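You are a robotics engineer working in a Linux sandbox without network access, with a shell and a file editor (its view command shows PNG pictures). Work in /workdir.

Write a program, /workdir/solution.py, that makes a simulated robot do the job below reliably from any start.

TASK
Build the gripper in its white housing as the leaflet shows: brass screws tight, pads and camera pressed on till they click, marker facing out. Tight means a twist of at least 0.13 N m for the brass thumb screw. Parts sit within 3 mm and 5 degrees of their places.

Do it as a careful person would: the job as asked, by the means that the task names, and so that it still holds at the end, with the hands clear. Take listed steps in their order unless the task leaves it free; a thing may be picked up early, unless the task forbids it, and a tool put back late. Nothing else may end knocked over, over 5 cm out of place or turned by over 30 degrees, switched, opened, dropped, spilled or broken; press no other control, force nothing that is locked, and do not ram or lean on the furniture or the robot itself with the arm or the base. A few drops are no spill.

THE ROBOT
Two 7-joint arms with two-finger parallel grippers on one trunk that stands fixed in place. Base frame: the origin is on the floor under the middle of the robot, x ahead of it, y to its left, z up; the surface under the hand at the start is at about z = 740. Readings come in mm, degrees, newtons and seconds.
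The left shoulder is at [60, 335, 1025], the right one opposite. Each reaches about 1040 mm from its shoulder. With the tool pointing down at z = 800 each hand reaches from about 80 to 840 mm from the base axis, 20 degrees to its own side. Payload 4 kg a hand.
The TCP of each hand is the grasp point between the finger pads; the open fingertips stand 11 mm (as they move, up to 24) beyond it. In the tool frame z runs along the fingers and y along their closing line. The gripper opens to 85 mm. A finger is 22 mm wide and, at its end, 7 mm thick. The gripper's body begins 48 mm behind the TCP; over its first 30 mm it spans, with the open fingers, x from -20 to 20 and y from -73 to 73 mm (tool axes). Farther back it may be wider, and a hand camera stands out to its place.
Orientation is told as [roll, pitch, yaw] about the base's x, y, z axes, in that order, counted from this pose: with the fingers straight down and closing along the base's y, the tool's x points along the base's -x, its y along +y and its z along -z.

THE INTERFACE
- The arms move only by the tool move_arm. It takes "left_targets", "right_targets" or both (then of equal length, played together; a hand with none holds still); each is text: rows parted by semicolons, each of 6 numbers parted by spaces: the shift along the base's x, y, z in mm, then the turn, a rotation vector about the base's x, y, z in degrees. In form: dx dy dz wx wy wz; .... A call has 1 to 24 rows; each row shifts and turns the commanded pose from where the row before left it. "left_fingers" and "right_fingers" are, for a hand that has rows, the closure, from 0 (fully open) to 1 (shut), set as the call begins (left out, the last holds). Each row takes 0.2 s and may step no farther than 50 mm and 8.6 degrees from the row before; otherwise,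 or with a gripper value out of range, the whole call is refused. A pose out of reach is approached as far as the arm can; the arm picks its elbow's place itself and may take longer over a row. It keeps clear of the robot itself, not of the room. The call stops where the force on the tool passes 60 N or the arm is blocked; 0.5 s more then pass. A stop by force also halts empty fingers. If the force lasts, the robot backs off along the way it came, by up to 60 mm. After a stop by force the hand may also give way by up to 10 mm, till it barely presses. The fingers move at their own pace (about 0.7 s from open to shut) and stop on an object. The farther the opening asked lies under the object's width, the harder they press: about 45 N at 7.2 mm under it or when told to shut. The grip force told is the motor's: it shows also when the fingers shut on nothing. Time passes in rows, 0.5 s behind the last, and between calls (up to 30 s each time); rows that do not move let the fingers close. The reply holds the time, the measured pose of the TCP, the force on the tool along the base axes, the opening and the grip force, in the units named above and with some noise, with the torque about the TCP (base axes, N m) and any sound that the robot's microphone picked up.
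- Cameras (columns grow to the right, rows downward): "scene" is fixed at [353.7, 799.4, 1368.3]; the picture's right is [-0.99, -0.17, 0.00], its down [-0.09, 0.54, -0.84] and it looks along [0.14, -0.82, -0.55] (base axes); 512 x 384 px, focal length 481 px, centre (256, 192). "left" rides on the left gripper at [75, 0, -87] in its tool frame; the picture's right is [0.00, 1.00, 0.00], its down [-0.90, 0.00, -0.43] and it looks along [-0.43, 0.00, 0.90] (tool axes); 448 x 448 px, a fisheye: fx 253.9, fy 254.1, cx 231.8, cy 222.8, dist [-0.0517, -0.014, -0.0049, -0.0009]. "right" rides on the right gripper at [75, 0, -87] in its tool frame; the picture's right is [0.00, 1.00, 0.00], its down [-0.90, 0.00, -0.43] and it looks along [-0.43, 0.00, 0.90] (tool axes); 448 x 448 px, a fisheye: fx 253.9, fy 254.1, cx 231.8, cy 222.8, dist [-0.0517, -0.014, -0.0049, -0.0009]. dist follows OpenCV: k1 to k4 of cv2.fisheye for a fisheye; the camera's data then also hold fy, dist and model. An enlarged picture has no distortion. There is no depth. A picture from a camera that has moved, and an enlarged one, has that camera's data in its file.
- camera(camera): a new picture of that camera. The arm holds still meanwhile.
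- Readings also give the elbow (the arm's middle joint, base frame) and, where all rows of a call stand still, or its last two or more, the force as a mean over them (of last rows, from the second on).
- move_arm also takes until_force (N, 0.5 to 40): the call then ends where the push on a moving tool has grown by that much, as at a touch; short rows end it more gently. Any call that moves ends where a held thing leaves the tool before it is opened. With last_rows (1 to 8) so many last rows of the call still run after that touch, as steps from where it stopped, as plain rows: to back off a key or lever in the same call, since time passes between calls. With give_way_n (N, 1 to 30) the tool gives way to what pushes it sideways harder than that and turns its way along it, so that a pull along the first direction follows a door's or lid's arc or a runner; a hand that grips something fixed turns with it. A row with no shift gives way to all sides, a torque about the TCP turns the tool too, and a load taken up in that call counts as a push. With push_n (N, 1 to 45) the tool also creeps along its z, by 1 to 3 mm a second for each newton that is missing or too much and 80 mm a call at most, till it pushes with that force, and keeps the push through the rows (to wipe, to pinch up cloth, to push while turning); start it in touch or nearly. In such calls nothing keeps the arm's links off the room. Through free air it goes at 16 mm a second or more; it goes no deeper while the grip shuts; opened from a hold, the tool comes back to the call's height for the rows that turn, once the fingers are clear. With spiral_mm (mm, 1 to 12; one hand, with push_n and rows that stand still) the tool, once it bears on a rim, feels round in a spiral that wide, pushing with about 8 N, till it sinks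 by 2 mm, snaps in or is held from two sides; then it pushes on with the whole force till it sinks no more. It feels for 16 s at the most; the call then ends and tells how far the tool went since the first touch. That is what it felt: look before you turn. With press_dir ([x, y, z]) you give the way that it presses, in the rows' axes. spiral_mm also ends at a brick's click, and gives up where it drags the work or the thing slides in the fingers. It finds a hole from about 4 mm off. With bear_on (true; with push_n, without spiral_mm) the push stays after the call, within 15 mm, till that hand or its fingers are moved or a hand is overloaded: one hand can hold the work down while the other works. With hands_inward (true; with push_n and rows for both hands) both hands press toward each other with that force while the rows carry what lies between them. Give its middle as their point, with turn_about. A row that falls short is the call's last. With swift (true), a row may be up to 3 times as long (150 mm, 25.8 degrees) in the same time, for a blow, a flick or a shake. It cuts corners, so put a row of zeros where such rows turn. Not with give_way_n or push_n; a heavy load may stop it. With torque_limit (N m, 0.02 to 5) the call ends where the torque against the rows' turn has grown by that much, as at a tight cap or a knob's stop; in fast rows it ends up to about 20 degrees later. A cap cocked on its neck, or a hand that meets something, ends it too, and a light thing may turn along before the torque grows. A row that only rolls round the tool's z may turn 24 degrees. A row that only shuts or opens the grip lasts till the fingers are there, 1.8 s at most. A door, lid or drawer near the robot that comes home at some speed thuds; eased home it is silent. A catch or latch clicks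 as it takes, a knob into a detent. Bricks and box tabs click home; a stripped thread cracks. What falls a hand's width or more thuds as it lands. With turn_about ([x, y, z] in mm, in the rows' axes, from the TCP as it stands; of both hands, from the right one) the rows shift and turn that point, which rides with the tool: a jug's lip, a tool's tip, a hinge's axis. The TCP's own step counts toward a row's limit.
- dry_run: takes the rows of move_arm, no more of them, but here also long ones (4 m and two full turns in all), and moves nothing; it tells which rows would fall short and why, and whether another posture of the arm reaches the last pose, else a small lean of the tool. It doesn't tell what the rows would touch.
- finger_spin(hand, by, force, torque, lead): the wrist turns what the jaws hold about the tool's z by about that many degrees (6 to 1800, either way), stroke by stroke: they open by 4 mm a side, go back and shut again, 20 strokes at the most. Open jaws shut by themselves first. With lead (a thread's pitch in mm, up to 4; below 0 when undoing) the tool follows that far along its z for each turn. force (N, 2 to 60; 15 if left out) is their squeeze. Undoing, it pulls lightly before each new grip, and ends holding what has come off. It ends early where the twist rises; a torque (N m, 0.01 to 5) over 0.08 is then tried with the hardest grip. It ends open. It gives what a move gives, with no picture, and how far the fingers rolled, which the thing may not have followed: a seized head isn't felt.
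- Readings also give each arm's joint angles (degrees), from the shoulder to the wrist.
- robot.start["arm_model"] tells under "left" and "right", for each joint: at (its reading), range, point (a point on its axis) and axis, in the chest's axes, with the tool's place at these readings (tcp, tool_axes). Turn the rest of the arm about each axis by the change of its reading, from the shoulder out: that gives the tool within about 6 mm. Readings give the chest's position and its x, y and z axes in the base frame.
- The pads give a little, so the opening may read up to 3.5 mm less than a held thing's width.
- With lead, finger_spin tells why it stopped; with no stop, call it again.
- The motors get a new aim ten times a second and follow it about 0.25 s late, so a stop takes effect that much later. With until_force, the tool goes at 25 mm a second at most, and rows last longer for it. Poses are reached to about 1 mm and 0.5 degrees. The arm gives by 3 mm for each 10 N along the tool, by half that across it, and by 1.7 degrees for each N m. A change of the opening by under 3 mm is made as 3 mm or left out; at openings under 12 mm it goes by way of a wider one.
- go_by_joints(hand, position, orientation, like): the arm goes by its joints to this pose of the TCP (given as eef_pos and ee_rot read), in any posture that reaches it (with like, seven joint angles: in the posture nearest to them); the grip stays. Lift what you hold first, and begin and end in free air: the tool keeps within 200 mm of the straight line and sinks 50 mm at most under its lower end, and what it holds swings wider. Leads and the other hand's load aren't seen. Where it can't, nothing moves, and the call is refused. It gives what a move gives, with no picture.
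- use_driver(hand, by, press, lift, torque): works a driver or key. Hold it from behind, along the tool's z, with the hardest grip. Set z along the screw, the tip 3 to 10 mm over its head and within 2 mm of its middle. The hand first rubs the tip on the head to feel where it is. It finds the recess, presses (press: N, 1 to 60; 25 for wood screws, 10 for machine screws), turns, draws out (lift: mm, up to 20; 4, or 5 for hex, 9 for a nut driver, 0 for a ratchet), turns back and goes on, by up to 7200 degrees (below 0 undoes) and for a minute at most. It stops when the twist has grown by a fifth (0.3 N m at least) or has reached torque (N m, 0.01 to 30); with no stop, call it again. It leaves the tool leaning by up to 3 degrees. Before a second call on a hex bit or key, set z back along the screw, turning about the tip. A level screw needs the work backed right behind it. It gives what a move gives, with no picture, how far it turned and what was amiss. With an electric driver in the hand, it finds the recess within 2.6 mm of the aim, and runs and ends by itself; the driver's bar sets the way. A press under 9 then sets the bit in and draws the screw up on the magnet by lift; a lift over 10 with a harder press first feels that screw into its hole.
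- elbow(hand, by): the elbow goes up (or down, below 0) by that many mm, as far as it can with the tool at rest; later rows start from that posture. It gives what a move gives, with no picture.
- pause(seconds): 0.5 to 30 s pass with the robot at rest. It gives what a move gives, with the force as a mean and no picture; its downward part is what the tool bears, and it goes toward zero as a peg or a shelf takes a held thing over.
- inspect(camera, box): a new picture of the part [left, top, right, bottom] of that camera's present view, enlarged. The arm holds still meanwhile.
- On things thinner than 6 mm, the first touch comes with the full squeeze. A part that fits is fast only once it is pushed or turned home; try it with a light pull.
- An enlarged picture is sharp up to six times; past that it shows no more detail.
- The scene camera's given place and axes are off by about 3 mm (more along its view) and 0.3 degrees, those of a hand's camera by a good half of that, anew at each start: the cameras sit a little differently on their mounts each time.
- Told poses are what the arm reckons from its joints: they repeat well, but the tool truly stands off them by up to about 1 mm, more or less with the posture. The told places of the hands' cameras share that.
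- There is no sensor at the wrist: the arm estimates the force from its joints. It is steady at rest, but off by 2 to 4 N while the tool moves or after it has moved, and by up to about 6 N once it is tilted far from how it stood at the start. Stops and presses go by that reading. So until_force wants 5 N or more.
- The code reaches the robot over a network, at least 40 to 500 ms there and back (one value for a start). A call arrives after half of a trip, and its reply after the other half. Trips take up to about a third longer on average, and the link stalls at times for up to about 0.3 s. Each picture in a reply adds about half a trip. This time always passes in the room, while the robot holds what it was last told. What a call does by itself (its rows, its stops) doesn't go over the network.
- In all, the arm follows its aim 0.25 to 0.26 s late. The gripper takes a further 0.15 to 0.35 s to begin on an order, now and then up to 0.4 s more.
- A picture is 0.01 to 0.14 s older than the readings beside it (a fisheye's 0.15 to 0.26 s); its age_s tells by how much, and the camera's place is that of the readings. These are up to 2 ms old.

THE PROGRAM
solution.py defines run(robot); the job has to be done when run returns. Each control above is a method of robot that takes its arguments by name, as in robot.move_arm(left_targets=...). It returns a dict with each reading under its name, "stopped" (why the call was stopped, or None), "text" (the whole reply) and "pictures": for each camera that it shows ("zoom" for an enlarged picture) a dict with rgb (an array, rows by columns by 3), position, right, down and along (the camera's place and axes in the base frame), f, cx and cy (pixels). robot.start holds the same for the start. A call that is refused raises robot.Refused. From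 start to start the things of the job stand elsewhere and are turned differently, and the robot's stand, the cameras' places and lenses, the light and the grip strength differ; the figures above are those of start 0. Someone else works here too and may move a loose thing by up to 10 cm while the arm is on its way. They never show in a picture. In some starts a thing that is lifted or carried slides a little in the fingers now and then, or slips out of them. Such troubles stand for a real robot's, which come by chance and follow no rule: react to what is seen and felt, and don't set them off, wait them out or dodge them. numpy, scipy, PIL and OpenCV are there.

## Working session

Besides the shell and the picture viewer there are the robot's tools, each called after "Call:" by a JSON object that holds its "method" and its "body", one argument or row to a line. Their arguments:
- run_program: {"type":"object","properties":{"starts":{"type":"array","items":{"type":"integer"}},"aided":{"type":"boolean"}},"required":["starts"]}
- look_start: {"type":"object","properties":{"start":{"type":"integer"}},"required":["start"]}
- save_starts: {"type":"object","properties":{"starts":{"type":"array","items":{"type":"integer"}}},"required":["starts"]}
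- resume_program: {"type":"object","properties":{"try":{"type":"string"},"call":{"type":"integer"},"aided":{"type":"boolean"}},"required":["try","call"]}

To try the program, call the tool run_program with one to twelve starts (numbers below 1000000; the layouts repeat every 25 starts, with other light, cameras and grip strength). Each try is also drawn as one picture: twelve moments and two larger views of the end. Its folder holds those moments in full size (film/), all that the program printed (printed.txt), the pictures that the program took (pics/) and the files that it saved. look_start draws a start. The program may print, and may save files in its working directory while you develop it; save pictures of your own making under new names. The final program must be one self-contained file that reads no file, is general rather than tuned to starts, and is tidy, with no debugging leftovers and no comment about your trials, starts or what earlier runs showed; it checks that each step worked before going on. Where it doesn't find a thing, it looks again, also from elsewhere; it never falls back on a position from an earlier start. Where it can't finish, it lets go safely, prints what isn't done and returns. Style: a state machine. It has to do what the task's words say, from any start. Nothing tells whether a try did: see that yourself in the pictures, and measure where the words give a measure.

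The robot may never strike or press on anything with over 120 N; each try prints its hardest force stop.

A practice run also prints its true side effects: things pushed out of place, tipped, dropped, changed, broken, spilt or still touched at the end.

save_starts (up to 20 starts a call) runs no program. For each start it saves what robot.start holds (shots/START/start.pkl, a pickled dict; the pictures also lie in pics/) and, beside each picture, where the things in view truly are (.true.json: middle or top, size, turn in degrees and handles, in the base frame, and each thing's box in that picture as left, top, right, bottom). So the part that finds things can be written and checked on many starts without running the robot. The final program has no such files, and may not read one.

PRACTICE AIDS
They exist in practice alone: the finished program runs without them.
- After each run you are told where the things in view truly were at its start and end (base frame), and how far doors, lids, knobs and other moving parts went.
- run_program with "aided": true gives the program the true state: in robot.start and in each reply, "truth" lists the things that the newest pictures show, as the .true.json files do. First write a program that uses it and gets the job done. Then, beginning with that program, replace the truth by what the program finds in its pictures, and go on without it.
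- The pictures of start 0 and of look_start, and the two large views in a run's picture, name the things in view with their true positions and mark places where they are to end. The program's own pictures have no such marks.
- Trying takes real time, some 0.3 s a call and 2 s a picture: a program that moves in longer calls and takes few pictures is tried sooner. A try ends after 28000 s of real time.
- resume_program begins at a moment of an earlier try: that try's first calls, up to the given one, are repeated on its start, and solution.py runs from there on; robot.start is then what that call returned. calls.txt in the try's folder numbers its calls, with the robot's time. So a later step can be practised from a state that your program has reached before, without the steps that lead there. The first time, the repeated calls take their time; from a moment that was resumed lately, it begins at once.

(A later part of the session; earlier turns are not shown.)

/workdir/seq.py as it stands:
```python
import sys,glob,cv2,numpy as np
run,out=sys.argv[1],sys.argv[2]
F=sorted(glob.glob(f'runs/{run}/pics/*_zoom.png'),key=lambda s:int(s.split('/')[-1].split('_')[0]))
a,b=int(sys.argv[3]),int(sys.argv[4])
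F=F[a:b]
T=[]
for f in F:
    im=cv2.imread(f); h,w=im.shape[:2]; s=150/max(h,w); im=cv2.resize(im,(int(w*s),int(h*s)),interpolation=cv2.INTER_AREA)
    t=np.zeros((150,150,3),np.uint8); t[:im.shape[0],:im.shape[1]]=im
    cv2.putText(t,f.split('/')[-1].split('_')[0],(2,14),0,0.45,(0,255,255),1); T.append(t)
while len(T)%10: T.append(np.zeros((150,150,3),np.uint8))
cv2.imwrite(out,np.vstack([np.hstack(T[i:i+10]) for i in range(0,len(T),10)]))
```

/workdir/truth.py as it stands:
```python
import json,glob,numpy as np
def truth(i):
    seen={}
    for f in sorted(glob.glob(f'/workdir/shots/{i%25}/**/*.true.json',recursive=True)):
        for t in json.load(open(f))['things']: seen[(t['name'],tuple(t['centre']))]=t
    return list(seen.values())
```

Call:
{"method": "run_program", "body": {
  "starts": [218,219,220,221,222,223,224],
  "aided": false
}}

```text
start 218: the program ran to its end; ended at 2025 s after 877 calls; force stops 0; side effects: none; picture: runs/050_start218/film.png
truly, at the start (base frame, mm): gripper motor middle [504.0, -150.0, 764.0], turned 98.0 degrees; brass pinion middle [597.0, 156.0, 750.0], turned 164.0 degrees; toothed jaw middle [754.0, 34.0, 773.0], turned -105.0 degrees; toothed jaw middle [567.0, 5.0, 773.0], turned 68.0 degrees; gripper cover middle [721.0, -158.0, 754.0], turned -101.0 degrees; marker plate middle [549.0, 145.0, 774.0], turned -91.0 degrees; finger pad middle [556.0, -106.0, 751.0], turned -111.0 degrees; finger pad middle [472.0, -196.0, 751.0], turned 22.0 degrees; brass thumb screw middle [501.0, 160.0, 753.0], turned 23.0 degrees; brass thumb screw middle [906.0, -210.0, 753.0], turned 43.0 degrees; wrist camera middle [648.0, 251.0, 753.0], turned 94.0 degrees; marker plate holder middle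 [549.0, 145.0, 747.0], turned -91.0 degrees; cover screw holder middle [635.0, -150.0, 747.0], turned -90.0 degrees; white home button middle [555.0, 405.0, 747.0], turned -90.0 degrees; black ring light middle [520.0, -437.0, 747.0], turned -90.0 degrees
truly, at the end (base frame, mm): gripper motor middle [665.0, 30.0, 800.0], turned 90.0 degrees; brass pinion middle [665.0, 30.0, 818.0], turned 123.0 degrees; toothed jaw middle [674.0, 22.0, 841.0], turned -90.0 degrees; toothed jaw middle [657.0, 38.0, 841.0], turned 90.0 degrees; gripper cover middle [665.0, 30.0, 821.0], turned -90.0 degrees; marker plate middle [629.0, 31.0, 814.0], turned -90.0 degrees; finger pad middle [666.0, 65.0, 867.0], turned -90.0 degrees; finger pad middle [665.0, -5.0, 867.0], turned -90.0 degrees; brass thumb screw middle [665.0, 102.0, 826.0], turned -52.0 degrees; brass thumb screw middle [665.0, -42.0, 826.0], turned -20.0 degrees; wrist camera middle [709.0, 30.0, 819.0], turned 90.0 degrees; marker plate holder middle [549.0, 145.0, 747.0], turned -91.0 degrees; blue camera body middle [417.0, -560.0, 761.0], turned -80.0 degrees; black ring light middle [520.0, -437.0, 747.0], turned -90.0 degrees; camera lens middle [415.0, -633.0, 758.0], turned -90.0 degrees; cover screw holder middle [635.0, -150.0, 747.0], turned -90.0 degrees
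the jaw sits badly
there is no room for a close look
the screw has been moved
there is no room for a close look
the screw does not go in
the screw does not go in
the screw does not go in
the right hand stopped: stopped in row 3 (right hand): the held thing left the tool; the commanded pose is now the measured one
the left hand stopped: stopped in row 6 (left hand): the held thing left the tool; the commanded pose is now the measured one

start 219: the program ran to its end; ended at 1200 s after 572 calls; force stops 1, the hardest at 60 N; side effects: none; picture: runs/050_start219/film.png
truly, at the start (base frame, mm): gripper motor middle [510.0, -31.0, 764.0], turned 169.0 degrees; brass pinion middle [716.0, 104.0, 750.0], turned -121.0 degrees; toothed jaw middle [573.0, 207.0, 773.0], turned -147.0 degrees; toothed jaw middle [490.0, 239.0, 773.0], turned -3.0 degrees; gripper cover middle [687.0, -181.0, 754.0], turned -83.0 degrees; marker plate middle [440.0, 79.0, 774.0], turned -71.0 degrees; finger pad middle [729.0, 2.0, 751.0], turned -12.0 degrees; finger pad middle [816.0, -241.0, 751.0], turned -157.0 degrees; brass thumb screw middle [482.0, 12.0, 753.0], turned -99.0 degrees; brass thumb screw middle [711.0, 58.0, 753.0], turned 96.0 degrees; wrist camera middle [710.0, 190.0, 753.0], turned -156.0 degrees; white home button middle [505.0, 405.0, 747.0], turned -90.0 degrees; marker plate holder middle [440.0, 79.0, 747.0], turned -71.0 degrees; marker tile middle [575.0, 435.0, 747.0], turned -78.0 degrees; black grip button middle [505.0, 465.0, 747.0], turned -90.0 degrees; cover screw holder middle [585.0, -150.0, 747.0], turned -90.0 degrees
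truly, at the end (base frame, mm): gripper motor middle [615.0, 30.0, 800.0], turned 90.0 degrees; brass pinion middle [615.0, 30.0, 818.0], turned 177.0 degrees; toothed jaw middle [624.0, 21.0, 841.0], turned -90.0 degrees; toothed jaw middle [606.0, 39.0, 841.0], turned 90.0 degrees; gripper cover middle [615.0, 30.0, 821.0], turned -90.0 degrees; marker plate middle [579.0, 30.0, 814.0], turned -90.0 degrees; finger pad middle [615.0, -7.0, 867.0], turned -90.0 degrees; finger pad middle [615.0, 66.0, 867.0], turned -90.0 degrees; brass thumb screw middle [615.0, 102.0, 826.0], turned -148.0 degrees; brass thumb screw middle [615.0, -42.0, 826.0], turned -14.0 degrees; wrist camera middle [659.0, 30.0, 819.0], turned -90.0 degrees; marker plate holder middle [440.0, 79.0, 747.0], turned -71.0 degrees; blue camera body middle [367.0, -560.0, 761.0], turned -80.0 degrees; black ring light middle [469.0, -437.0, 747.0], turned -90.0 degrees; camera lens middle [365.0, -633.0, 758.0], turned -90.0 degrees; cover screw holder middle [585.0, -150.0, 747.0], turned -90.0 degrees

start 220: the program ran to its end; ended at 1237 s after 642 calls; force stops 0; side effects: none; picture: runs/050_start220/film.png
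truly, at the start (base frame, mm): gripper motor middle [696.0, 11.0, 764.0], turned 8.0 degrees; brass pinion middle [629.0, -17.0, 750.0], turned -172.0 degrees; toothed jaw middle [556.0, -148.0, 773.0], turned -48.0 degrees; toothed jaw middle [501.0, 19.0, 773.0], turned -178.0 degrees; gripper cover middle [734.0, -283.0, 754.0], turned -95.0 degrees; marker plate middle [608.0, 51.0, 774.0], turned -57.0 degrees; finger pad middle [625.0, -422.0, 751.0], turned 111.0 degrees; finger pad middle [494.0, -123.0, 751.0], turned 40.0 degrees; brass thumb screw middle [715.0, -32.0, 753.0], turned -67.0 degrees; brass thumb screw middle [588.0, -333.0, 753.0], turned -162.0 degrees; wrist camera middle [736.0, 71.0, 753.0], turned 103.0 degrees; blue control box middle [655.0, 510.0, 762.0], turned -90.0 degrees; green run button middle [555.0, 375.0, 747.0], turned -90.0 degrees; red stop mushroom middle [625.0, 365.0, 754.0], turned -90.0 degrees; cover screw holder middle [635.0, -300.0, 747.0], turned -90.0 degrees; black grip button middle [555.0, 315.0, 747.0], turned -90.0 degrees
truly, at the end (base frame, mm): gripper motor middle [666.0, -119.0, 800.0], turned 0.0 degrees; brass pinion middle [666.0, -120.0, 818.0], turned 88.0 degrees; toothed jaw middle [674.0, -129.0, 841.0], turned -90.0 degrees; toothed jaw middle [658.0, -110.0, 841.0], turned 90.0 degrees; gripper cover middle [665.0, -120.0, 821.0], turned -90.0 degrees; marker plate middle [608.0, 51.0, 774.0], turned -57.0 degrees; finger pad middle [665.0, -156.0, 867.0], turned 90.0 degrees; finger pad middle [666.0, -83.0, 867.0], turned 90.0 degrees; brass thumb screw middle [665.0, -192.0, 826.0], turned -169.0 degrees; wrist camera middle [709.0, -120.0, 819.0], turned 90.0 degrees; black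 ring light middle [520.0, -587.0, 747.0], turned -90.0 degrees; green run button middle [555.0, 375.0, 747.0], turned -90.0 degrees; blue camera body middle [417.0, -710.0, 761.0], turned -80.0 degrees; black grip button middle [555.0, 315.0, 747.0], turned -90.0 degrees; red stop mushroom middle [625.0, 365.0, 754.0], turned -90.0 degrees; blue control box middle [655.0, 510.0, 762.0], turned -90.0 degrees
the marker's print is on its other face
the marker's print is on its other face
the marker's print is on its other face
the marker's print is on its other face
the marker's print is on its other face
the marker's print is on its other face
the marker's print is on its other face
the marker's print is on its other face
the marker's print is on its other face
the marker's print is on its other face
the marker's print is on its other face
the marker's print is on its other face
the marker's print is on its other face
the marker's print is on its other face
the marker's print is on its other face
the marker's print is on its other face
not done: marker plate

start 221: the program ran to its end; ended at 1403 s after 606 calls; force stops 0; side effects: none; picture: runs/050_start221/film.png
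truly, at the start (base frame, mm): gripper motor middle [570.0, 115.0, 764.0], turned -32.0 degrees; brass pinion middle [452.0, -154.0, 750.0], turned -33.0 degrees; toothed jaw middle [507.0, 179.0, 773.0], turned 159.0 degrees; toothed jaw middle [673.0, 125.0, 773.0], turned 38.0 degrees; gripper cover middle [693.0, -200.0, 754.0], turned -102.0 degrees; marker plate middle [472.0, 102.0, 774.0], turned -120.0 degrees; finger pad middle [511.0, -304.0, 751.0], turned 154.0 degrees; finger pad middle [610.0, -293.0, 751.0], turned 109.0 degrees; brass thumb screw middle [339.0, -224.0, 753.0], turned 135.0 degrees; brass thumb screw middle [470.0, -73.0, 753.0], turned 15.0 degrees; wrist camera middle [729.0, 10.0, 753.0], turned 141.0 degrees; marker plate holder middle [472.0, 102.0, 747.0], turned -120.0 degrees; cover screw holder middle [585.0, -200.0, 747.0], turned -90.0 degrees; black ring light middle [470.0, -487.0, 747.0], turned -90.0 degrees; glass window middle [610.0, -480.0, 747.0], turned -90.0 degrees; cover rest middle [693.0, -200.0, 746.0], turned -102.0 degrees
truly, at the end (base frame, mm): gripper motor middle [615.0, -19.0, 800.0], turned -90.0 degrees; brass pinion middle [615.0, -20.0, 818.0], turned -33.0 degrees; toothed jaw middle [624.0, -29.0, 841.0], turned -90.0 degrees; toothed jaw middle [607.0, -10.0, 841.0], turned 90.0 degrees; gripper cover middle [615.0, -20.0, 821.0], turned -90.0 degrees; marker plate middle [579.0, -19.0, 814.0], turned -89.0 degrees; finger pad middle [615.0, 17.0, 867.0], turned -90.0 degrees; finger pad middle [615.0, -56.0, 867.0], turned 90.0 degrees; brass thumb screw middle [615.0, -92.0, 826.0], turned 100.0 degrees; brass thumb screw middle [615.0, 52.0, 826.0], turned -28.0 degrees; wrist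 camera middle [659.0, -20.0, 819.0], turned 90.0 degrees; cover screw holder middle [585.0, -200.0, 747.0], turned -90.0 degrees; green run button middle [505.0, 475.0, 747.0], turned -90.0 degrees; marker plate holder middle [472.0, 102.0, 747.0], turned -120.0 degrees; black grip button middle [505.0, 415.0, 747.0], turned -90.0 degrees; cover rest middle [693.0, -200.0, 746.0], turned -102.0 degrees
the left hand stopped: stopped in row 7 (left hand): the held thing left the tool; the commanded pose is now the measured one

start 222: the program ran to its end; ended at 1274 s after 617 calls; force stops 0; side effects: none; picture: runs/050_start222/film.png
truly, at the start (base frame, mm): gripper motor middle [526.0, -206.0, 764.0], turned 118.0 degrees; brass pinion middle [732.0, 242.0, 750.0], turned -30.0 degrees; toothed jaw middle [623.0, 247.0, 773.0], turned -159.0 degrees; toothed jaw middle [593.0, 125.0, 773.0], turned -158.0 degrees; gripper cover middle [714.0, -189.0, 754.0], turned -108.0 degrees; marker plate middle [486.0, -59.0, 774.0], turned -115.0 degrees; finger pad middle [487.0, -157.0, 751.0], turned 179.0 degrees; finger pad middle [708.0, -30.0, 751.0], turned -149.0 degrees; brass thumb screw middle [533.0, 146.0, 753.0], turned 178.0 degrees; brass thumb screw middle [525.0, 40.0, 753.0], turned 135.0 degrees; wrist camera middle [699.0, 121.0, 753.0], turned 169.0 degrees; cover screw holder middle [585.0, -200.0, 747.0], turned -90.0 degrees; marker plate holder middle [486.0, -59.0, 747.0], turned -115.0 degrees; white home button middle [505.0, 355.0, 747.0], turned -90.0 degrees; cover rest middle [714.0, -189.0, 746.0], turned -108.0 degrees; black ring light middle [470.0, -487.0, 747.0], turned -90.0 degrees
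truly, at the end (base frame, mm): gripper motor middle [615.0, -19.0, 800.0], turned -180.0 degrees; brass pinion middle [615.0, -20.0, 818.0], turned -61.0 degrees; toothed jaw middle [623.0, -29.0, 841.0], turned -90.0 degrees; toothed jaw middle [606.0, -10.0, 841.0], turned 90.0 degrees; gripper cover middle [615.0, -19.0, 821.0], turned -90.0 degrees; marker plate middle [579.0, -19.0, 814.0], turned -90.0 degrees; finger pad middle [615.0, 17.0, 867.0], turned -90.0 degrees; finger pad middle [615.0, -56.0, 867.0], turned -90.0 degrees; brass thumb screw middle [615.0, 52.0, 826.0], turned 102.0 degrees; brass thumb screw middle [615.0, -92.0, 826.0], turned 119.0 degrees; wrist camera middle [659.0, -20.0, 819.0], turned -90.0 degrees; marker plate holder middle [486.0, -59.0, 747.0], turned -115.0 degrees; cover screw holder middle [585.0, -200.0, 747.0], turned -90.0 degrees; green run button middle [505.0, 475.0, 747.0], turned -90.0 degrees; black grip button middle [505.0, 415.0, 747.0], turned -90.0 degrees; white home button middle [505.0, 355.0, 747.0], turned -90.0 degrees
the right hand stopped: stopped in row 5 (right hand): the held thing left the tool; the commanded pose is now the measured one

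start 223: the program ran to its end; ended at 1269 s after 596 calls; force stops 0; side effects: none; picture: runs/050_start223/film.png
truly, at the start (base frame, mm): gripper motor middle [485.0, -80.0, 764.0], turned -42.0 degrees; brass pinion middle [581.0, 77.0, 750.0], turned -122.0 degrees; toothed jaw middle [394.0, -85.0, 773.0], turned 21.0 degrees; toothed jaw middle [686.0, 131.0, 773.0], turned 131.0 degrees; gripper cover middle [720.0, -276.0, 754.0], turned -76.0 degrees; marker plate middle [643.0, 47.0, 774.0], turned -104.0 degrees; finger pad middle [567.0, -46.0, 751.0], turned 6.0 degrees; finger pad middle [516.0, -132.0, 751.0], turned -91.0 degrees; brass thumb screw middle [786.0, -53.0, 753.0], turned 80.0 degrees; brass thumb screw middle [524.0, -207.0, 753.0], turned -41.0 degrees; wrist camera middle [547.0, 150.0, 753.0], turned -19.0 degrees; cover screw holder middle [635.0, -250.0, 747.0], turned -90.0 degrees; cover rest middle [720.0, -276.0, 746.0], turned -76.0 degrees; black ring light middle [520.0, -537.0, 747.0], turned -90.0 degrees; white home button middle [555.0, 305.0, 747.0], turned -90.0 degrees; marker plate holder middle [643.0, 47.0, 747.0], turned -104.0 degrees
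truly, at the end (base frame, mm): gripper motor middle [665.0, -70.0, 800.0], turned 0.0 degrees; brass pinion middle [665.0, -70.0, 818.0], turned -150.0 degrees; toothed jaw middle [674.0, -79.0, 841.0], turned -90.0 degrees; toothed jaw middle [657.0, -61.0, 841.0], turned 90.0 degrees; gripper cover middle [665.0, -70.0, 821.0], turned 90.0 degrees; marker plate middle [629.0, -70.0, 814.0], turned -90.0 degrees; finger pad middle [665.0, -106.0, 867.0], turned -90.0 degrees; finger pad middle [665.0, -34.0, 867.0], turned 89.0 degrees; brass thumb screw middle [665.0, 2.0, 826.0], turned 17.0 degrees; brass thumb screw middle [665.0, -142.0, 826.0], turned -24.0 degrees; wrist camera middle [709.0, -70.0, 819.0], turned -90.0 degrees; cover screw holder middle [635.0, -250.0, 747.0], turned -90.0 degrees; marker plate holder middle [643.0, 47.0, 747.0], turned -104.0 degrees; green run button middle [555.0, 425.0, 747.0], turned -90.0 degrees; cover rest middle [720.0, -276.0, 746.0], turned -76.0 degrees; black grip button middle [555.0, 365.0, 747.0], turned -90.0 degrees
the pad is not where it was

start 224: the program ran to its end; ended at 1731 s after 791 calls; force stops 0; side effects: none; picture: runs/050_start224/film.png
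truly, at the start (base frame, mm): gripper motor middle [525.0, 350.0, 764.0], turned 36.0 degrees; brass pinion middle [528.0, 290.0, 750.0], turned -33.0 degrees; toothed jaw middle [456.0, 286.0, 773.0], turned 170.0 degrees; toothed jaw middle [709.0, 416.0, 773.0], turned 114.0 degrees; gripper cover middle [676.0, -51.0, 754.0], turned -78.0 degrees; marker plate middle [466.0, 179.0, 774.0], turned -96.0 degrees; finger pad middle [442.0, -25.0, 751.0], turned -63.0 degrees; finger pad middle [516.0, -17.0, 751.0], turned -51.0 degrees; brass thumb screw middle [521.0, 159.0, 753.0], turned -52.0 degrees; brass thumb screw middle [485.0, 25.0, 753.0], turned -165.0 degrees; wrist camera middle [621.0, 233.0, 753.0], turned -136.0 degrees; white home button middle [505.0, 505.0, 747.0], turned -90.0 degrees; black grip button middle [505.0, 565.0, 747.0], turned -90.0 degrees; marker tile middle [575.0, 535.0, 747.0], turned -78.0 degrees; cover screw holder middle [585.0, -50.0, 747.0], turned -90.0 degrees; red stop mushroom middle [575.0, 615.0, 754.0], turned -90.0 degrees
truly, at the end (base frame, mm): gripper motor middle [615.0, 130.0, 800.0], turned -90.0 degrees; brass pinion middle [615.0, 130.0, 818.0], turned -58.0 degrees; toothed jaw middle [624.0, 121.0, 841.0], turned -90.0 degrees; toothed jaw middle [607.0, 139.0, 841.0], turned 90.0 degrees; gripper cover middle [615.0, 131.0, 821.0], turned -90.0 degrees; marker plate middle [578.0, 131.0, 814.0], turned -89.0 degrees; finger pad middle [615.0, 166.0, 867.0], turned 90.0 degrees; finger pad middle [615.0, 94.0, 867.0], turned -90.0 degrees; brass thumb screw middle [615.0, 202.0, 826.0], turned -165.0 degrees; brass thumb screw middle [615.0, 58.0, 826.0], turned 139.0 degrees; wrist camera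 middle [659.0, 130.0, 819.0], turned 90.0 degrees; marker plate holder middle [466.0, 179.0, 747.0], turned -96.0 degrees; blue camera body middle [367.0, -460.0, 761.0], turned -80.0 degrees; camera lens middle [365.0, -533.0, 758.0], turned -90.0 degrees; red lens filter middle [365.0, -600.0, 746.0], turned -90.0 degrees; black ring light middle [470.0, -337.0, 747.0], turned -90.0 degrees
the pinion has been moved
the left hand stopped: stopped in row 9 (left hand): the held thing left the tool; the commanded pose is now the measured one
the left hand stopped: stopped in row 18 (left hand): the held thing left the tool; the commanded pose is now the measured one
there is no proper grip on the camera where it lies
```

```bash
cd /workdir; python3 seq.py 050_start220 my/s220.png -50 1000; ls runs/050_start220/pics/*_zoom.png | sort -t/ -k4 -n | tail -42 | head -14; tail -90 runs/050_start220/calls.txt | head -30; grep -n "MARKER_HALF\|MARKER_MIDDLE" solution.py; grep -n "def shows" -A22 solution.py; grep -n "def shades" -A10 solution.py
```

```text
runs/050_start220/pics/525_zoom.png
runs/050_start220/pics/534_zoom.png
runs/050_start220/pics/550_zoom.png
runs/050_start220/pics/553_zoom.png
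runs/050_start220/pics/558_zoom.png
runs/050_start220/pics/562_zoom.png
runs/050_start220/pics/566_zoom.png
runs/050_start220/pics/569_zoom.png
runs/050_start220/pics/577_zoom.png
runs/050_start220/pics/594_zoom.png
runs/050_start220/pics/597_zoom.png
runs/050_start220/pics/600_zoom.png
runs/050_start220/pics/603_zoom.png
runs/050_start220/pics/606_zoom.png
553 1109.0 s move_arm
554 1110.2 s pause
555 1110.4 s inspect
556 1112.0 s move_arm
557 1113.2 s pause
558 1113.5 s inspect
559 1117.4 s move_arm
560 1118.7 s pause
561 1118.9 s inspect
562 1121.0 s move_arm
563 1122.3 s pause
564 1122.5 s inspect
565 1126.4 s move_arm
566 1127.6 s pause
567 1127.8 s inspect
568 1129.3 s move_arm
569 1130.5 s pause
570 1130.7 s inspect
571 1134.3 s move_arm
572 1135.6 s pause
573 1135.8 s inspect
574 1137.4 s move_arm
575 1138.6 s pause
576 1138.8 s inspect
577 1142.9 s move_arm
578 1144.2 s pause
579 1144.4 s inspect
580 1146.1 s move_arm
581 1147.4 s pause
582 1147.6 s inspect
400:MARKER_MIDDLE, MARKER_HALF = 37.15, 17.56
410:        edge = MARKER_MIDDLE + k * MARKER_HALF
411:        s.line((-4.15, -MARKER_HALF, edge), (-4.15, MARKER_HALF, edge))
412:        s.line((-4.15, k * MARKER_HALF, MARKER_MIDDLE - MARKER_HALF), (-4.15, k * MARKER_HALF, MARKER_MIDDLE + MARKER_HALF))
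415:    s.paint(DARK, [-4.15], span(15), MARKER_MIDDLE + np.array([-15, 0, 15]))
416:    s.paint(LIGHT, [4], span(15), MARKER_MIDDLE + np.array([-15, 0, 15]))
1637:    frame, rim = (apply(T, [(4.2 * face, size * y, MARKER_MIDDLE + size * z) for y, z in sides])
1638:                  for size in (MARKER_HALF - 2.5, MARKER_HALF + 2.5))
528:    def shows(self, points, solids=NOTHING, border=4):
529-        pixels = self.project(points)
530-        inside = ((pixels > border) & (pixels < self.size - 1 - border)).all(axis=1)
531-        return inside & ~hidden(points, self.eye, solids) & ~hidden(points, self.eye, self.fingers, shrink=-0.5)
532-
533-    def shades(self, points):
534-        u, v = np.round(self.project(points)).astype(int).T
535-        return self.smooth[v, u].mean(axis=1)
536-
537-    def edges(self, shape, T, others):
538-        """The shape's edge points in sight, and the edges' normals in the picture."""
539-        points, directions = shape.edges(T, self.eye)
540-        world = apply(T, points)
541-        along = self.project(world + 0.1 * directions @ T[:3, :3].T) - self.project(world)
542-        broadside = np.linalg.norm(along, axis=1) * self.mm_per_pixel(T[:3, 3]) > 0.02
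543-        seen = broadside & self.shows(world, joined([placed(shape.solids, T), others]))
544-        return points[seen], unit(along[seen]) @ np.array([[0, 1], [-1, 0]])
545-
546-    @functools.cached_property
547-    def colours(self):
548-        """How far each pixel has each colour, judged against the mat."""
549-        red, blue, bright = tints(cv2.GaussianBlur(self.smooth, (0, 0), 0.7))
550-        red, blue = red - self.mat_tint[0], blue - self.mat_tint[1]
533:    def shades(self, points):
534-        u, v = np.round(self.project(points)).astype(int).T
535-        return self.smooth[v, u].mean(axis=1)
536-
537-    def edges(self, shape, T, others):
538-        """The shape's edge points in sight, and the edges' normals in the picture."""
539-        points, directions = shape.edges(T, self.eye)
540-        world = apply(T, points)
541-        along = self.project(world + 0.1 * directions @ T[:3, :3].T) - self.project(world)
542-        broadside = np.linalg.norm(along, axis=1) * self.mm_per_pixel(T[:3, 3]) > 0.02
543-        seen = broadside & self.shows(world, joined([placed(shape.solids, T), others]))
```

View /workdir/my/s220.png

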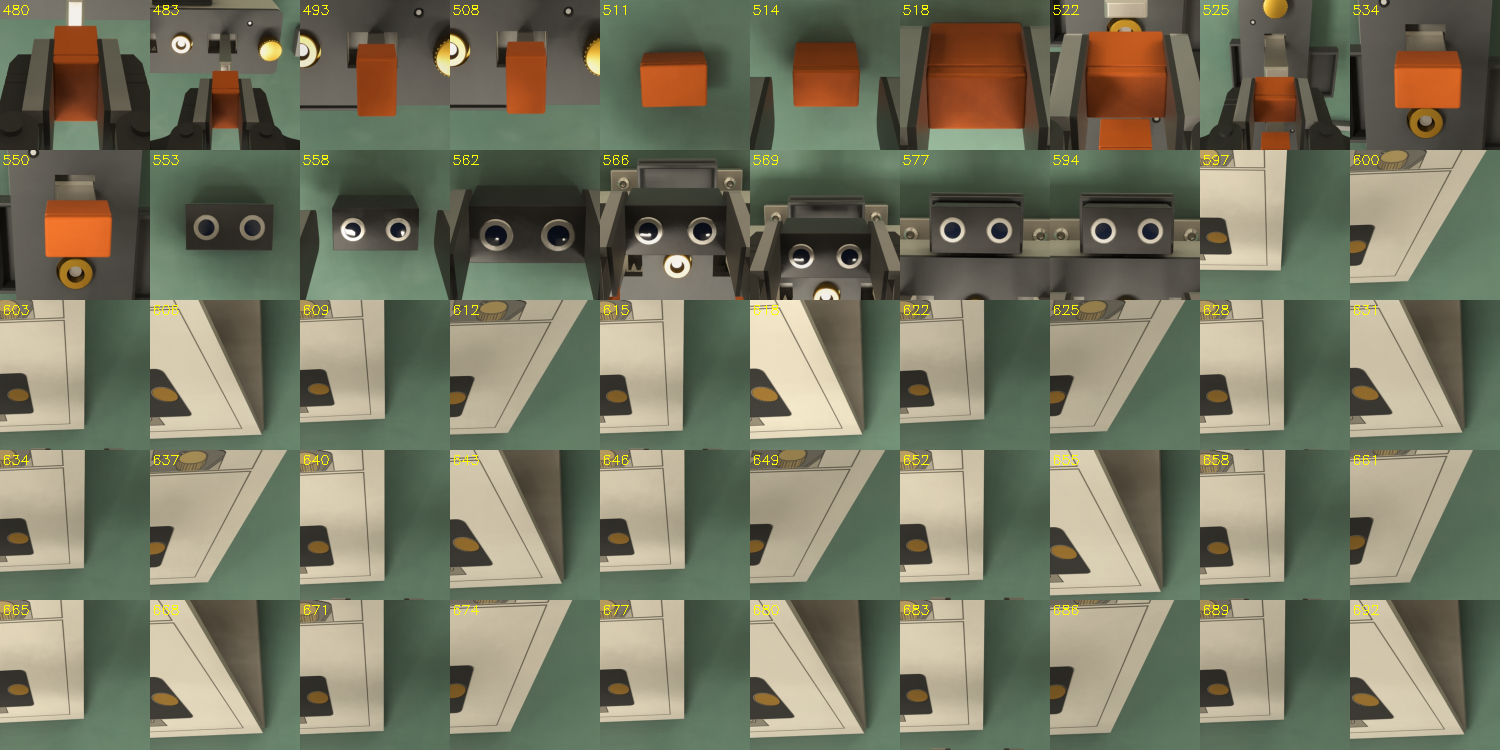

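```bash
cd /workdir && cp solution.py final_v2.py && cp -r src src_v2 && sed -n 1470,1631p solution.py; sed -n 495,527p solution.py; grep -n "def look(" -A28 solution.py; grep -n "def calibrate" -A32 solution.py; cat runs/050_start220/pics/114_zoom.json 2>/dev/null | head -30; ls runs/050_start220/pics/*_zoom.png | sed 's/.*\///' | head -30 | tr '\n' ' '
```

```text
    if len(sightings) < 4:
        raise Trouble(f"the {hand.side} camera does not show the housing well")

    def misses(steps, touches):
        mount, T = nudged(hand.told_mount, steps[:6]), nudged(housing, steps[6:])
        rows = [steps[:6] / (2, 2, 2, 0.25, 0.25, 0.25), T[:2, 2] / np.radians(0.1)]
        for tool, seen in sightings:
            reckoned = apply(inv(tool @ mount) @ T, HOUSING_CORNERS)
            rows.append((reckoned[:, :2] / reckoned[:, 2:] * seen[:, 2:] - seen[:, :2]).ravel() / 0.4)
        return np.concatenate(rows + [[(apply(inv(T), touch)[2] - TOUCH_GAP) / 0.2 for touch in touches]])

    solution = least_squares(misses, np.zeros(12), args=([],))
    touch = touch_housing(hand, nudged(housing, solution.x[6:]))
    if abs(apply(inv(nudged(housing, solution.x[6:])), touch)[2]) < 4.5:
        solution = least_squares(misses, solution.x, args=([touch],))
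    hand.mount = nudged(hand.told_mount, solution.x[:6])
    hand.adopt(nudged(housing, solution.x[6:]))


# ----------------------------------------------------------------------------------------------
# Searching pictures of the table for the leaflet and the loose parts.
# ----------------------------------------------------------------------------------------------

KIT_AREA, HOUSING_TOP = np.array([[(-400, -400), (260, 400)], [(-45, -90), (60, 90)]])
# The colour of the patch that gives a part away, where on the part it is, and how long.
CLUES = {MOTOR: (LIGHT, (0, 0, 32), 28), PINION: (BRASS, (0, 0, 14), 24), JAW: (LIGHT, (-19, -27, 10), 62),
         COVER: (DARK, (0, 0, 5), 150), SCREW: (BRASS, (0, 0, 24), 18), PAD: (ORANGE, (0, 0, 16), 22),
         CAMERA: (DARK, (0, 0, 18), 42), MARKER: (LIGHT, (0, 0, 50), 56)}

# Turned by these, a pad shows the same outline, with its hole in another face.
PAD_ROLLS = [pose(PAD.shape.middle, turn(y=angle)) @ pose(-PAD.shape.middle) for angle in (90, 180, 270)]


def good_merit(kind):
    """The marker plate's plain outline fits other things rather well, and the pinion's teeth fit nothing else."""
    return {MARKER: 0.76, PINION: 0.56}.get(kind, 0.66)


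def leeway(kind, T):
    """How far a part that rests at about T may be from there."""
    return 3, 3, 0.15, 0.05, 0.05, 5 if kind.period or tilt_of(T) > 1 else 0.05


def find_leaflet(mat):
    """Its lower edge is where a stretch of the right width hides the mat from every view."""
    along = np.linspace(-LEAFLET_HALF + 6, LEAFLET_HALF - 6, 18)
    inside = [(5, y, 0) for y in along] + [(x, y, 0) for x in (12, 22, 32) for y in along[[0, -1]]]
    outside = [(-5, y, 0) for y in along] + [(x, y * 1.06, 0) for x in (6, 14, 22) for y in along[[0, -1]]]
    shifts = grid((90, 2), (200, 4), (0, 1)) + (180, 0, TABLE)
    best = 0.0, None
    for yaw in range(-16, 17):
        bare, hid = (mat.bare(shifts[:, None] + points @ turn(z=yaw).T).mean(axis=1) for points in (outside, inside))
        k = (bare - hid).argmax()
        if bare[k] - hid[k] > best[0]:
            best = bare[k] - hid[k], pose(shifts[k], turn(y=LEAFLET_LEAN, z=yaw))
    return best[1] if best[0] > 0.6 else None


def hunches(view, kind, rest, solids):
    """Poses at which the kind of part may be in this view, lying as 'rest' does."""
    colour, spot, length = CLUES[kind]
    period = kind.period
    if tilt_of(rest) > 1:
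        colour, spot, length = DARK if kind is MOTOR else colour, kind.shape.middle, 1.8 * kind.shape.radius
        period = 360 if tilt_of(rest) < 179 else period
    spot = apply(rest, spot)
    turns = np.arange(0, period or 1, min(300 / length, period / 5) or 1)
    area = KIT_AREA if on_table(kind, rest) else HOUSING_TOP
    for blob in blobs(view, colour, spot[2], min(length, 30 + length / 5)):
        if (area[0] < blob[:2]).all() and (blob[:2] < area[1]).all() and view.shows(blob[None], solids)[0]:
            starts = [flat(*(blob - turn(z=yaw) @ spot), yaw) @ rest for yaw in turns]
            score, T = scan(view, kind.shape, starts, table_grid(0.45 * length, 1 + length / 100), solids, grain=1.0)
            if score > 0.6:
                yield T


def merit(view, kind, T, solids):
    """How well the view bears out the part at about T, and the pose that it fits there."""
    found = fit([view], kind.shape, T, T, leeway(kind, T), solids, reach=2.0)
    score, _ = scan(view, kind.shape, [found.pose], table_grid(0), solids)
    return (score + found.support) / 2, found.pose


def hole_misplaced(view, T, solids):
    """Whether the pad at T would show a hole in a closed face, or none in its underside; a hole is dark inside."""
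    half, eye = PAD.shape.skin.max(axis=0) - PAD.shape.middle, apply(inv(T), view.eye) - PAD.shape.middle
    square = np.array([(0, a, b) for a, b in itertools.product((-1, 0, 1), repeat=2) if a or b])
    for axis in np.flatnonzero(np.abs(unit(eye)) > 0.35):
        centre = PAD.shape.middle + np.eye(3)[axis] * half * np.sign(eye)
        rim, core = (apply(T, centre + np.roll(square, axis, axis=1) * size) for size in (half - 1, half / 3))
        if view.shows(np.r_[rim, core], solids).all():
            if (np.median(view.shades(core)) < 0.8 * np.median(view.shades(rim))) != (axis == 2 and eye[2] < 0):
                return True
    return False


def verdict(views, kind, T, solids, mat, handicap=0.0):
    """The same over all the views that show the place, and how well the outline matches; None if none does."""
    views = [view for view in views if view.shows(apply(T, kind.shape.skin), solids).mean() > 0.7]
    if views:
        worths, poses = zip(*(merit(view, kind, T, solids) for view in views))
        outline = np.mean([outline_match(view, kind.shape, T, solids, mat) for view, T in zip(views, poses)])
        if kind is PAD:
            handicap += 0.4 * np.mean([hole_misplaced(view, T, solids) for view, T in zip(views, poses)])
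        return (max(worths) + np.median(worths)) / 2 - handicap, poses[np.argmax(worths)], outline


def leaning(views, kind, T, solids, mat):
    """The verdict on the pose near T that fits all the views at once; a fallen part may lean on something."""
    for reach in (5, 2):
        T = fit(views, kind.shape, T, T, (4, 4, 4, 5, 5, 5), solids, reach=reach).pose
    return verdict(views, kind, raised(T, max(TABLE - kind.shape.heights(T).min(), 0)), solids, mat, handicap=0.06)


def as_laid_out(kind, level):
    return [flat(0, 0, TABLE + kind.stand)]


def as_fallen(kind, level):
    """Every way to lie on the mat, and on the housing's top, which is at this level."""
    return as_laid_out(kind, level) + ways_to_lie(kind)[0 if kind.stand else 1:] + ways_to_lie(kind, level)


def as_propped(kind, level):
    """Those, and the ways to lean on something."""
    return as_fallen(kind, level) + [lying(kind, turn(y=tilt) @ turn(z=roll)) for tilt in (20, 45, 70, 110, 135, 160)
                                     for roll in np.arange(0, kind.period or 1, 90)]


def plausible(world, part):
    """Whether such a part is missing and has room there; it may lean on the leaflet, whose place is less sure."""
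    shape = part.kind.shape
    points = apply(part.pose, np.r_[shape.skin, 0.6 * shape.skin + 0.4 * shape.middle])
    return (part.kind in world.missing()
            and gap(points, world.solids(MARKER_HOLDER, LEAFLET)) > -1 and gap(points, world.solids(MARKER_HOLDER)) > -6
            and all(norm(part.middle - other.middle) > 15 for other in world.mistaken if other.kind is part.kind))


def find_parts(world, views, ways):
    """Adds the missing parts that the views show in one of the ways; the plainer shapes come later."""
    fallen = ways is not as_laid_out
    for kind in dict.fromkeys(world.missing()):
        rests = ways(kind, 5 * len(world.seated(COVER)))
        solids, tried, candidates = world.solids(MARKER_HOLDER if kind is MARKER else None), [], []
        for view, rest in itertools.product(views, rests):
            for T in hunches(view, kind, rest, solids):
                if all(norm(step_between(A, B) / (3, 3, 3, 7, 7, 7)) > 1 for A in kind.alike(T) for B in tried):
                    tried.append(T)
                    candidates.append(verdict(views, kind, merit(view, kind, T, solids)[1], solids, world.mat))
        ranked = functools.partial(sorted, key=lambda one: -one[0] - fallen * one[2])
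        if fallen and kind is PAD:
            candidates += [verdict(views, kind, T @ roll, solids, world.mat)
                           for _, T, _ in ranked(filter(None, candidates))[:3] for roll in PAD_ROLLS]
        if fallen and len(views) > 2:
            candidates += [leaning(views, kind, T, solids, world.mat) for _, T, _ in ranked(filter(None, candidates))[:3]]
        for worth, T, outline in ranked(filter(None, candidates)):
            part = Part(kind, T, guessed=fallen)
            if (worth > good_merit(kind) or fallen and worth + outline > 1.4) and plausible(world, part):
                world.parts.append(part)
                if kind is MARKER and abs(T[2, 3] - TABLE - kind.stand) < 1.5 and upright(kind, T):
                    world.fixtures[MARKER_HOLDER] = T


    def __init__(self, picture, tool, mount, opening, mat_tint):
        self.rgb = np.asarray(picture["rgb"])
        self.f, self.centre = picture["f"], np.array([picture["cx"], picture["cy"]])
        self.size = np.array(self.rgb.shape[1::-1])
        self.smooth = cv2.GaussianBlur(self.rgb.astype(np.float32), (0, 0), 1.0)
        self.tool, self.camera = tool, tool @ mount
        self.fingers = placed(finger_solids(opening), tool)
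        self.mat_tint = mat_tint or self.measure_mat()
        self.feature_maps = {}

    @property
    def eye(self):
        return self.camera[:3, 3]

    def measure_mat(self):
        """The redness and blueness of the green mat, which is the least red of the large areas in sight."""
        red, blue, _ = tints(self.smooth[::4, ::4])
        green = np.abs(red - np.percentile(red, 12)) < 0.04
        return np.median(red[green]), np.median(blue[green])

    def project(self, points):
        local = apply(inv(self.camera), points)
        return self.centre + self.f * local[..., :2] / np.maximum(local[..., 2:], 1.0)

    def at_height(self, pixels, z):
        rays = np.c_[(np.atleast_2d(pixels) - self.centre) / self.f, np.ones(len(np.atleast_2d(pixels)))]
        rays = rays @ self.camera[:3, :3].T
        return self.eye + rays * ((z - self.eye[2]) / rays[:, 2])[:, None]

    def mm_per_pixel(self, point):
        return apply(inv(self.camera), point)[2] / self.f

973:    def look(self, points, margin):
974-        """An enlarged picture that holds these points, with a margin in mm."""
975-        if not self.rested:
976-            self.rest()
977-        points = np.atleast_2d(points)
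978-        pixels = self.fisheye_pixels(points)
979-        pad = margin * self.lens["f"] / norm(points.mean(axis=0) - (self.tool @ self.mount)[:3, 3])
980-        middle = (pixels.min(axis=0) + pixels.max(axis=0)) / 2
981-        half = max(np.ptp(pixels, axis=0).max() / 2 + pad, 30)
982-        size = np.array(self.lens["rgb"].shape[1::-1])
983-        middle = np.clip(middle, 70, size - 70)
984-        box = np.r_[np.maximum(middle - half, 30), np.minimum(middle + half, size - 30)]
985-        picture = self.call("inspect", camera=self.side, box=[int(b) for b in box])["pictures"]["zoom"]
986-        tool = pose(self.tool[:3, 3], self.told_camera(picture)[:3, :3] @ self.told_mount[:3, :3].T)
987-        view = View(picture, tool, self.mount, self.opening, self.mat_tint)
988-        self.mat_tint = view.mat_tint
989-        return view
990-
991-    def vantage(self, point, distance, winding=180.0, lean=13.0, slant=0.0):
992-        """A tool pose that shows the point clear of the fingers.
993-
994-        It leans away from the shoulder, as nearly by 'lean' as the arm allows; 'slant' makes the camera look flatter.
995-        """
996-        outward, poses = bearing(point - self.shoulder), []
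997-        for more in sorted(range(-36, 45, 3), key=abs):
998-            rotation = tool_rotation(outward + self.sign * winding, turn(z=outward)[:2, 1] * -(lean + more)) @ turn(y=-slant)
999-            sight = rotation @ self.mount[:3, :3] @ unit(np.array([0, -0.22, 1]))
1000-            poses.append(pose(point - distance * sight - rotation @ self.mount[:3, 3], rotation))
1001-        return self.within_reach(poses[np.isfinite(self.strain(np.array(poses))).argmax()])
1459:def calibrate(hand, housing):
1460-    """Sets the hand's camera mount and its own reckoning of the housing, from views all round and a touch."""
1461-    sightings = []
1462-    for winding, lean in ((180, 13), (250, 0), (300, 22), (180, 32), (60, 22), (110, 0)):
1463-        hand.go(hand.vantage(housing[:3, 3], 235, winding, lean), 45.0)
1464-        view = hand.look(apply(housing, HOUSING_CORNERS), 14)
1465-        _, T = scan(view, HOUSING, [housing], grid((10, 1), (10, 1), (0, 1)), grain=1)
1466-        T = fit([view], HOUSING, T, T, (5, 5, 5, 1, 1, 1), reach=3).pose
1467-        found = fit([view], HOUSING, T, T, (5, 5, 5, 1, 1, 1), reach=1)
1468-        if found.support > 0.45:
1469-            sightings.append((view.tool, apply(inv(view.camera) @ found.pose, HOUSING_CORNERS)))
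1470-    if len(sightings) < 4:
1471-        raise Trouble(f"the {hand.side} camera does not show the housing well")
1472-
1473-    def misses(steps, touches):
1474-        mount, T = nudged(hand.told_mount, steps[:6]), nudged(housing, steps[6:])
1475-        rows = [steps[:6] / (2, 2, 2, 0.25, 0.25, 0.25), T[:2, 2] / np.radians(0.1)]
1476-        for tool, seen in sightings:
1477-            reckoned = apply(inv(tool @ mount) @ T, HOUSING_CORNERS)
1478-            rows.append((reckoned[:, :2] / reckoned[:, 2:] * seen[:, 2:] - seen[:, :2]).ravel() / 0.4)
1479-        return np.concatenate(rows + [[(apply(inv(T), touch)[2] - TOUCH_GAP) / 0.2 for touch in touches]])
1480-
1481-    solution = least_squares(misses, np.zeros(12), args=([],))
1482-    touch = touch_housing(hand, nudged(housing, solution.x[6:]))
1483-    if abs(apply(inv(nudged(housing, solution.x[6:])), touch)[2]) < 4.5:
1484-        solution = least_squares(misses, solution.x, args=([touch],))
1485-    hand.mount = nudged(hand.told_mount, solution.x[:6])
1486-    hand.adopt(nudged(housing, solution.x[6:]))
1487-
1488-
1489-# ----------------------------------------------------------------------------------------------
1490-# Searching pictures of the table for the leaflet and the loose parts.
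1491-# ----------------------------------------------------------------------------------------------
007_zoom.png 012_zoom.png 015_zoom.png 019_zoom.png 023_zoom.png 027_zoom.png 031_zoom.png 051_zoom.png 055_zoom.png 058_zoom.png 062_zoom.png 066_zoom.png 069_zoom.png 088_zoom.png 092_zoom.png 095_zoom.png 099_zoom.png 102_zoom.png 105_zoom.png 111_zoom.png 115_zoom.png 118_zoom.png 121_zoom.png 125_zoom.png 128_zoom.png 134_zoom.png 140_zoom.png 144_zoom.png 148_zoom.png 152_zoom.png 
```

```bash
cd /workdir && python3 - <<'EOF'
import glob,cv2,numpy as np
F=sorted(glob.glob('runs/050_start220/pics/*_zoom.png'),key=lambda s:int(s.split('/')[-1].split('_')[0]))[:27]
T=[]
for f in F[11:27]:
    im=cv2.imread(f); h,w=im.shape[:2]; s=370/max(h,w); im=cv2.resize(im,(int(w*s),int(h*s)),interpolation=cv2.INTER_AREA)
    t=np.zeros((370,370,3),np.uint8); t[:im.shape[0],:im.shape[1]]=im
    cv2.putText(t,f.split('/')[-1].split('_')[0],(2,14),0,0.5,(0,255,255),1); T.append(t)
cv2.imwrite('my/sv.png',np.vstack([np.hstack(T[i:i+4]) for i in range(0,16,4)]))
EOF
cat t3.py | head -60
```

```text
from off import *
import cv2,time
from truth import truth
g=load_prog('a_geom','b_shapes','c_vision','d_hand','e_world','f_calib','g_search','t_truth'); globals().update({k:v for k,v in g.items() if k[0]!='_'})
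wrap=lambda a,p:(a+p/2)%p-p/2
np.set_printoptions(precision=2,suppress=True,linewidth=170)
for s in map(int,sys.argv[1:]):
    t0=time.time(); L=[]; g['D']=lambda *a:L.append(a)
    vs=views(g,'010_start%d'%s)[1:]
    c=[t['centre'] for t in truth(s) if t['name']=='cover screw holder'][0]; H=flat(c[0]+30,c[1]+180,818.5)
    for v in vs: v.tool=inv(H)@v.tool; v.camera=inv(H)@v.camera; v.fingers=placed(v.fingers,inv(H))
    P=truth_parts(H,s); w=World()
    for v in vs: w.mat.add(v)
    w.fixtures[LEAFLET]=find_leaflet(w.mat); t1=time.time()
    find_parts(w,vs,as_laid_out)
    def ok(kind,xy,yaw): return any(p.kind is kind and norm(p.pose[:2,3]-xy)<6 and (kind.period in(0,30) or abs(wrap(yaw_of(p.pose)-yaw,kind.period))<8) for p in P)
    K={k.name:k for k in ORDER}
    print(s,'leaflet %.2f'%L[0][1],'found',len(w.parts),'right',sum(ok(p.kind,p.pose[:2,3],yaw_of(p.pose)) for p in w.parts),'%.0f+%.0f s'%(t1-t0,time.time()-t1),end=' ')
    o=[]
    for k in K.values():
        C=[a for a in L[1:] if a[1]==k.name]
        good=[a for a in C if ok(k,a[4][:2],a[6])]; bad=[a for a in C if not ok(k,a[4][:2],a[6]) and a[7]]
        gv=[max([a[2] for a in good if norm(a[4][:2]-p.pose[:2,3])<6],default=0) for p in P if p.kind is k]
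        o.append('%s %.2f/%.2f'%(k.name[:3],min(gv),bad[0][2] if bad else 0))
    print(' '.join(o),flush=True)
    start,_=rec('010_start%d'%s); hands=[Hand(Fake(start),h) for h in('left','right')]
    for h in hands: h.adopt(H)
    out=[]; t0=time.time()
    for k in ORDER:
        part=w.loose(k)[0]; seats=w.free_seats(part); p=w.plan(part,hands,seats); r=''
        if not p:
            p=w.plan_relay(part,hands); r='RELAY%s%s'%(p.hand.side[0],p.goal[:2,3]); part.pose=p.goal; p=w.plan(part,hands,seats)
        out.append('%s %s%s%d%s(%.0f)'%(k.name[:3],r,p.hand.side[0].upper(),round(180-tilt_of(p.grip)),'d%d'%p.detour if p.detour else '',p.cost)); part.pose=p.goal; part.seated=True
    print('   ',' '.join(out),'%.0fs'%(time.time()-t0),flush=True)
```

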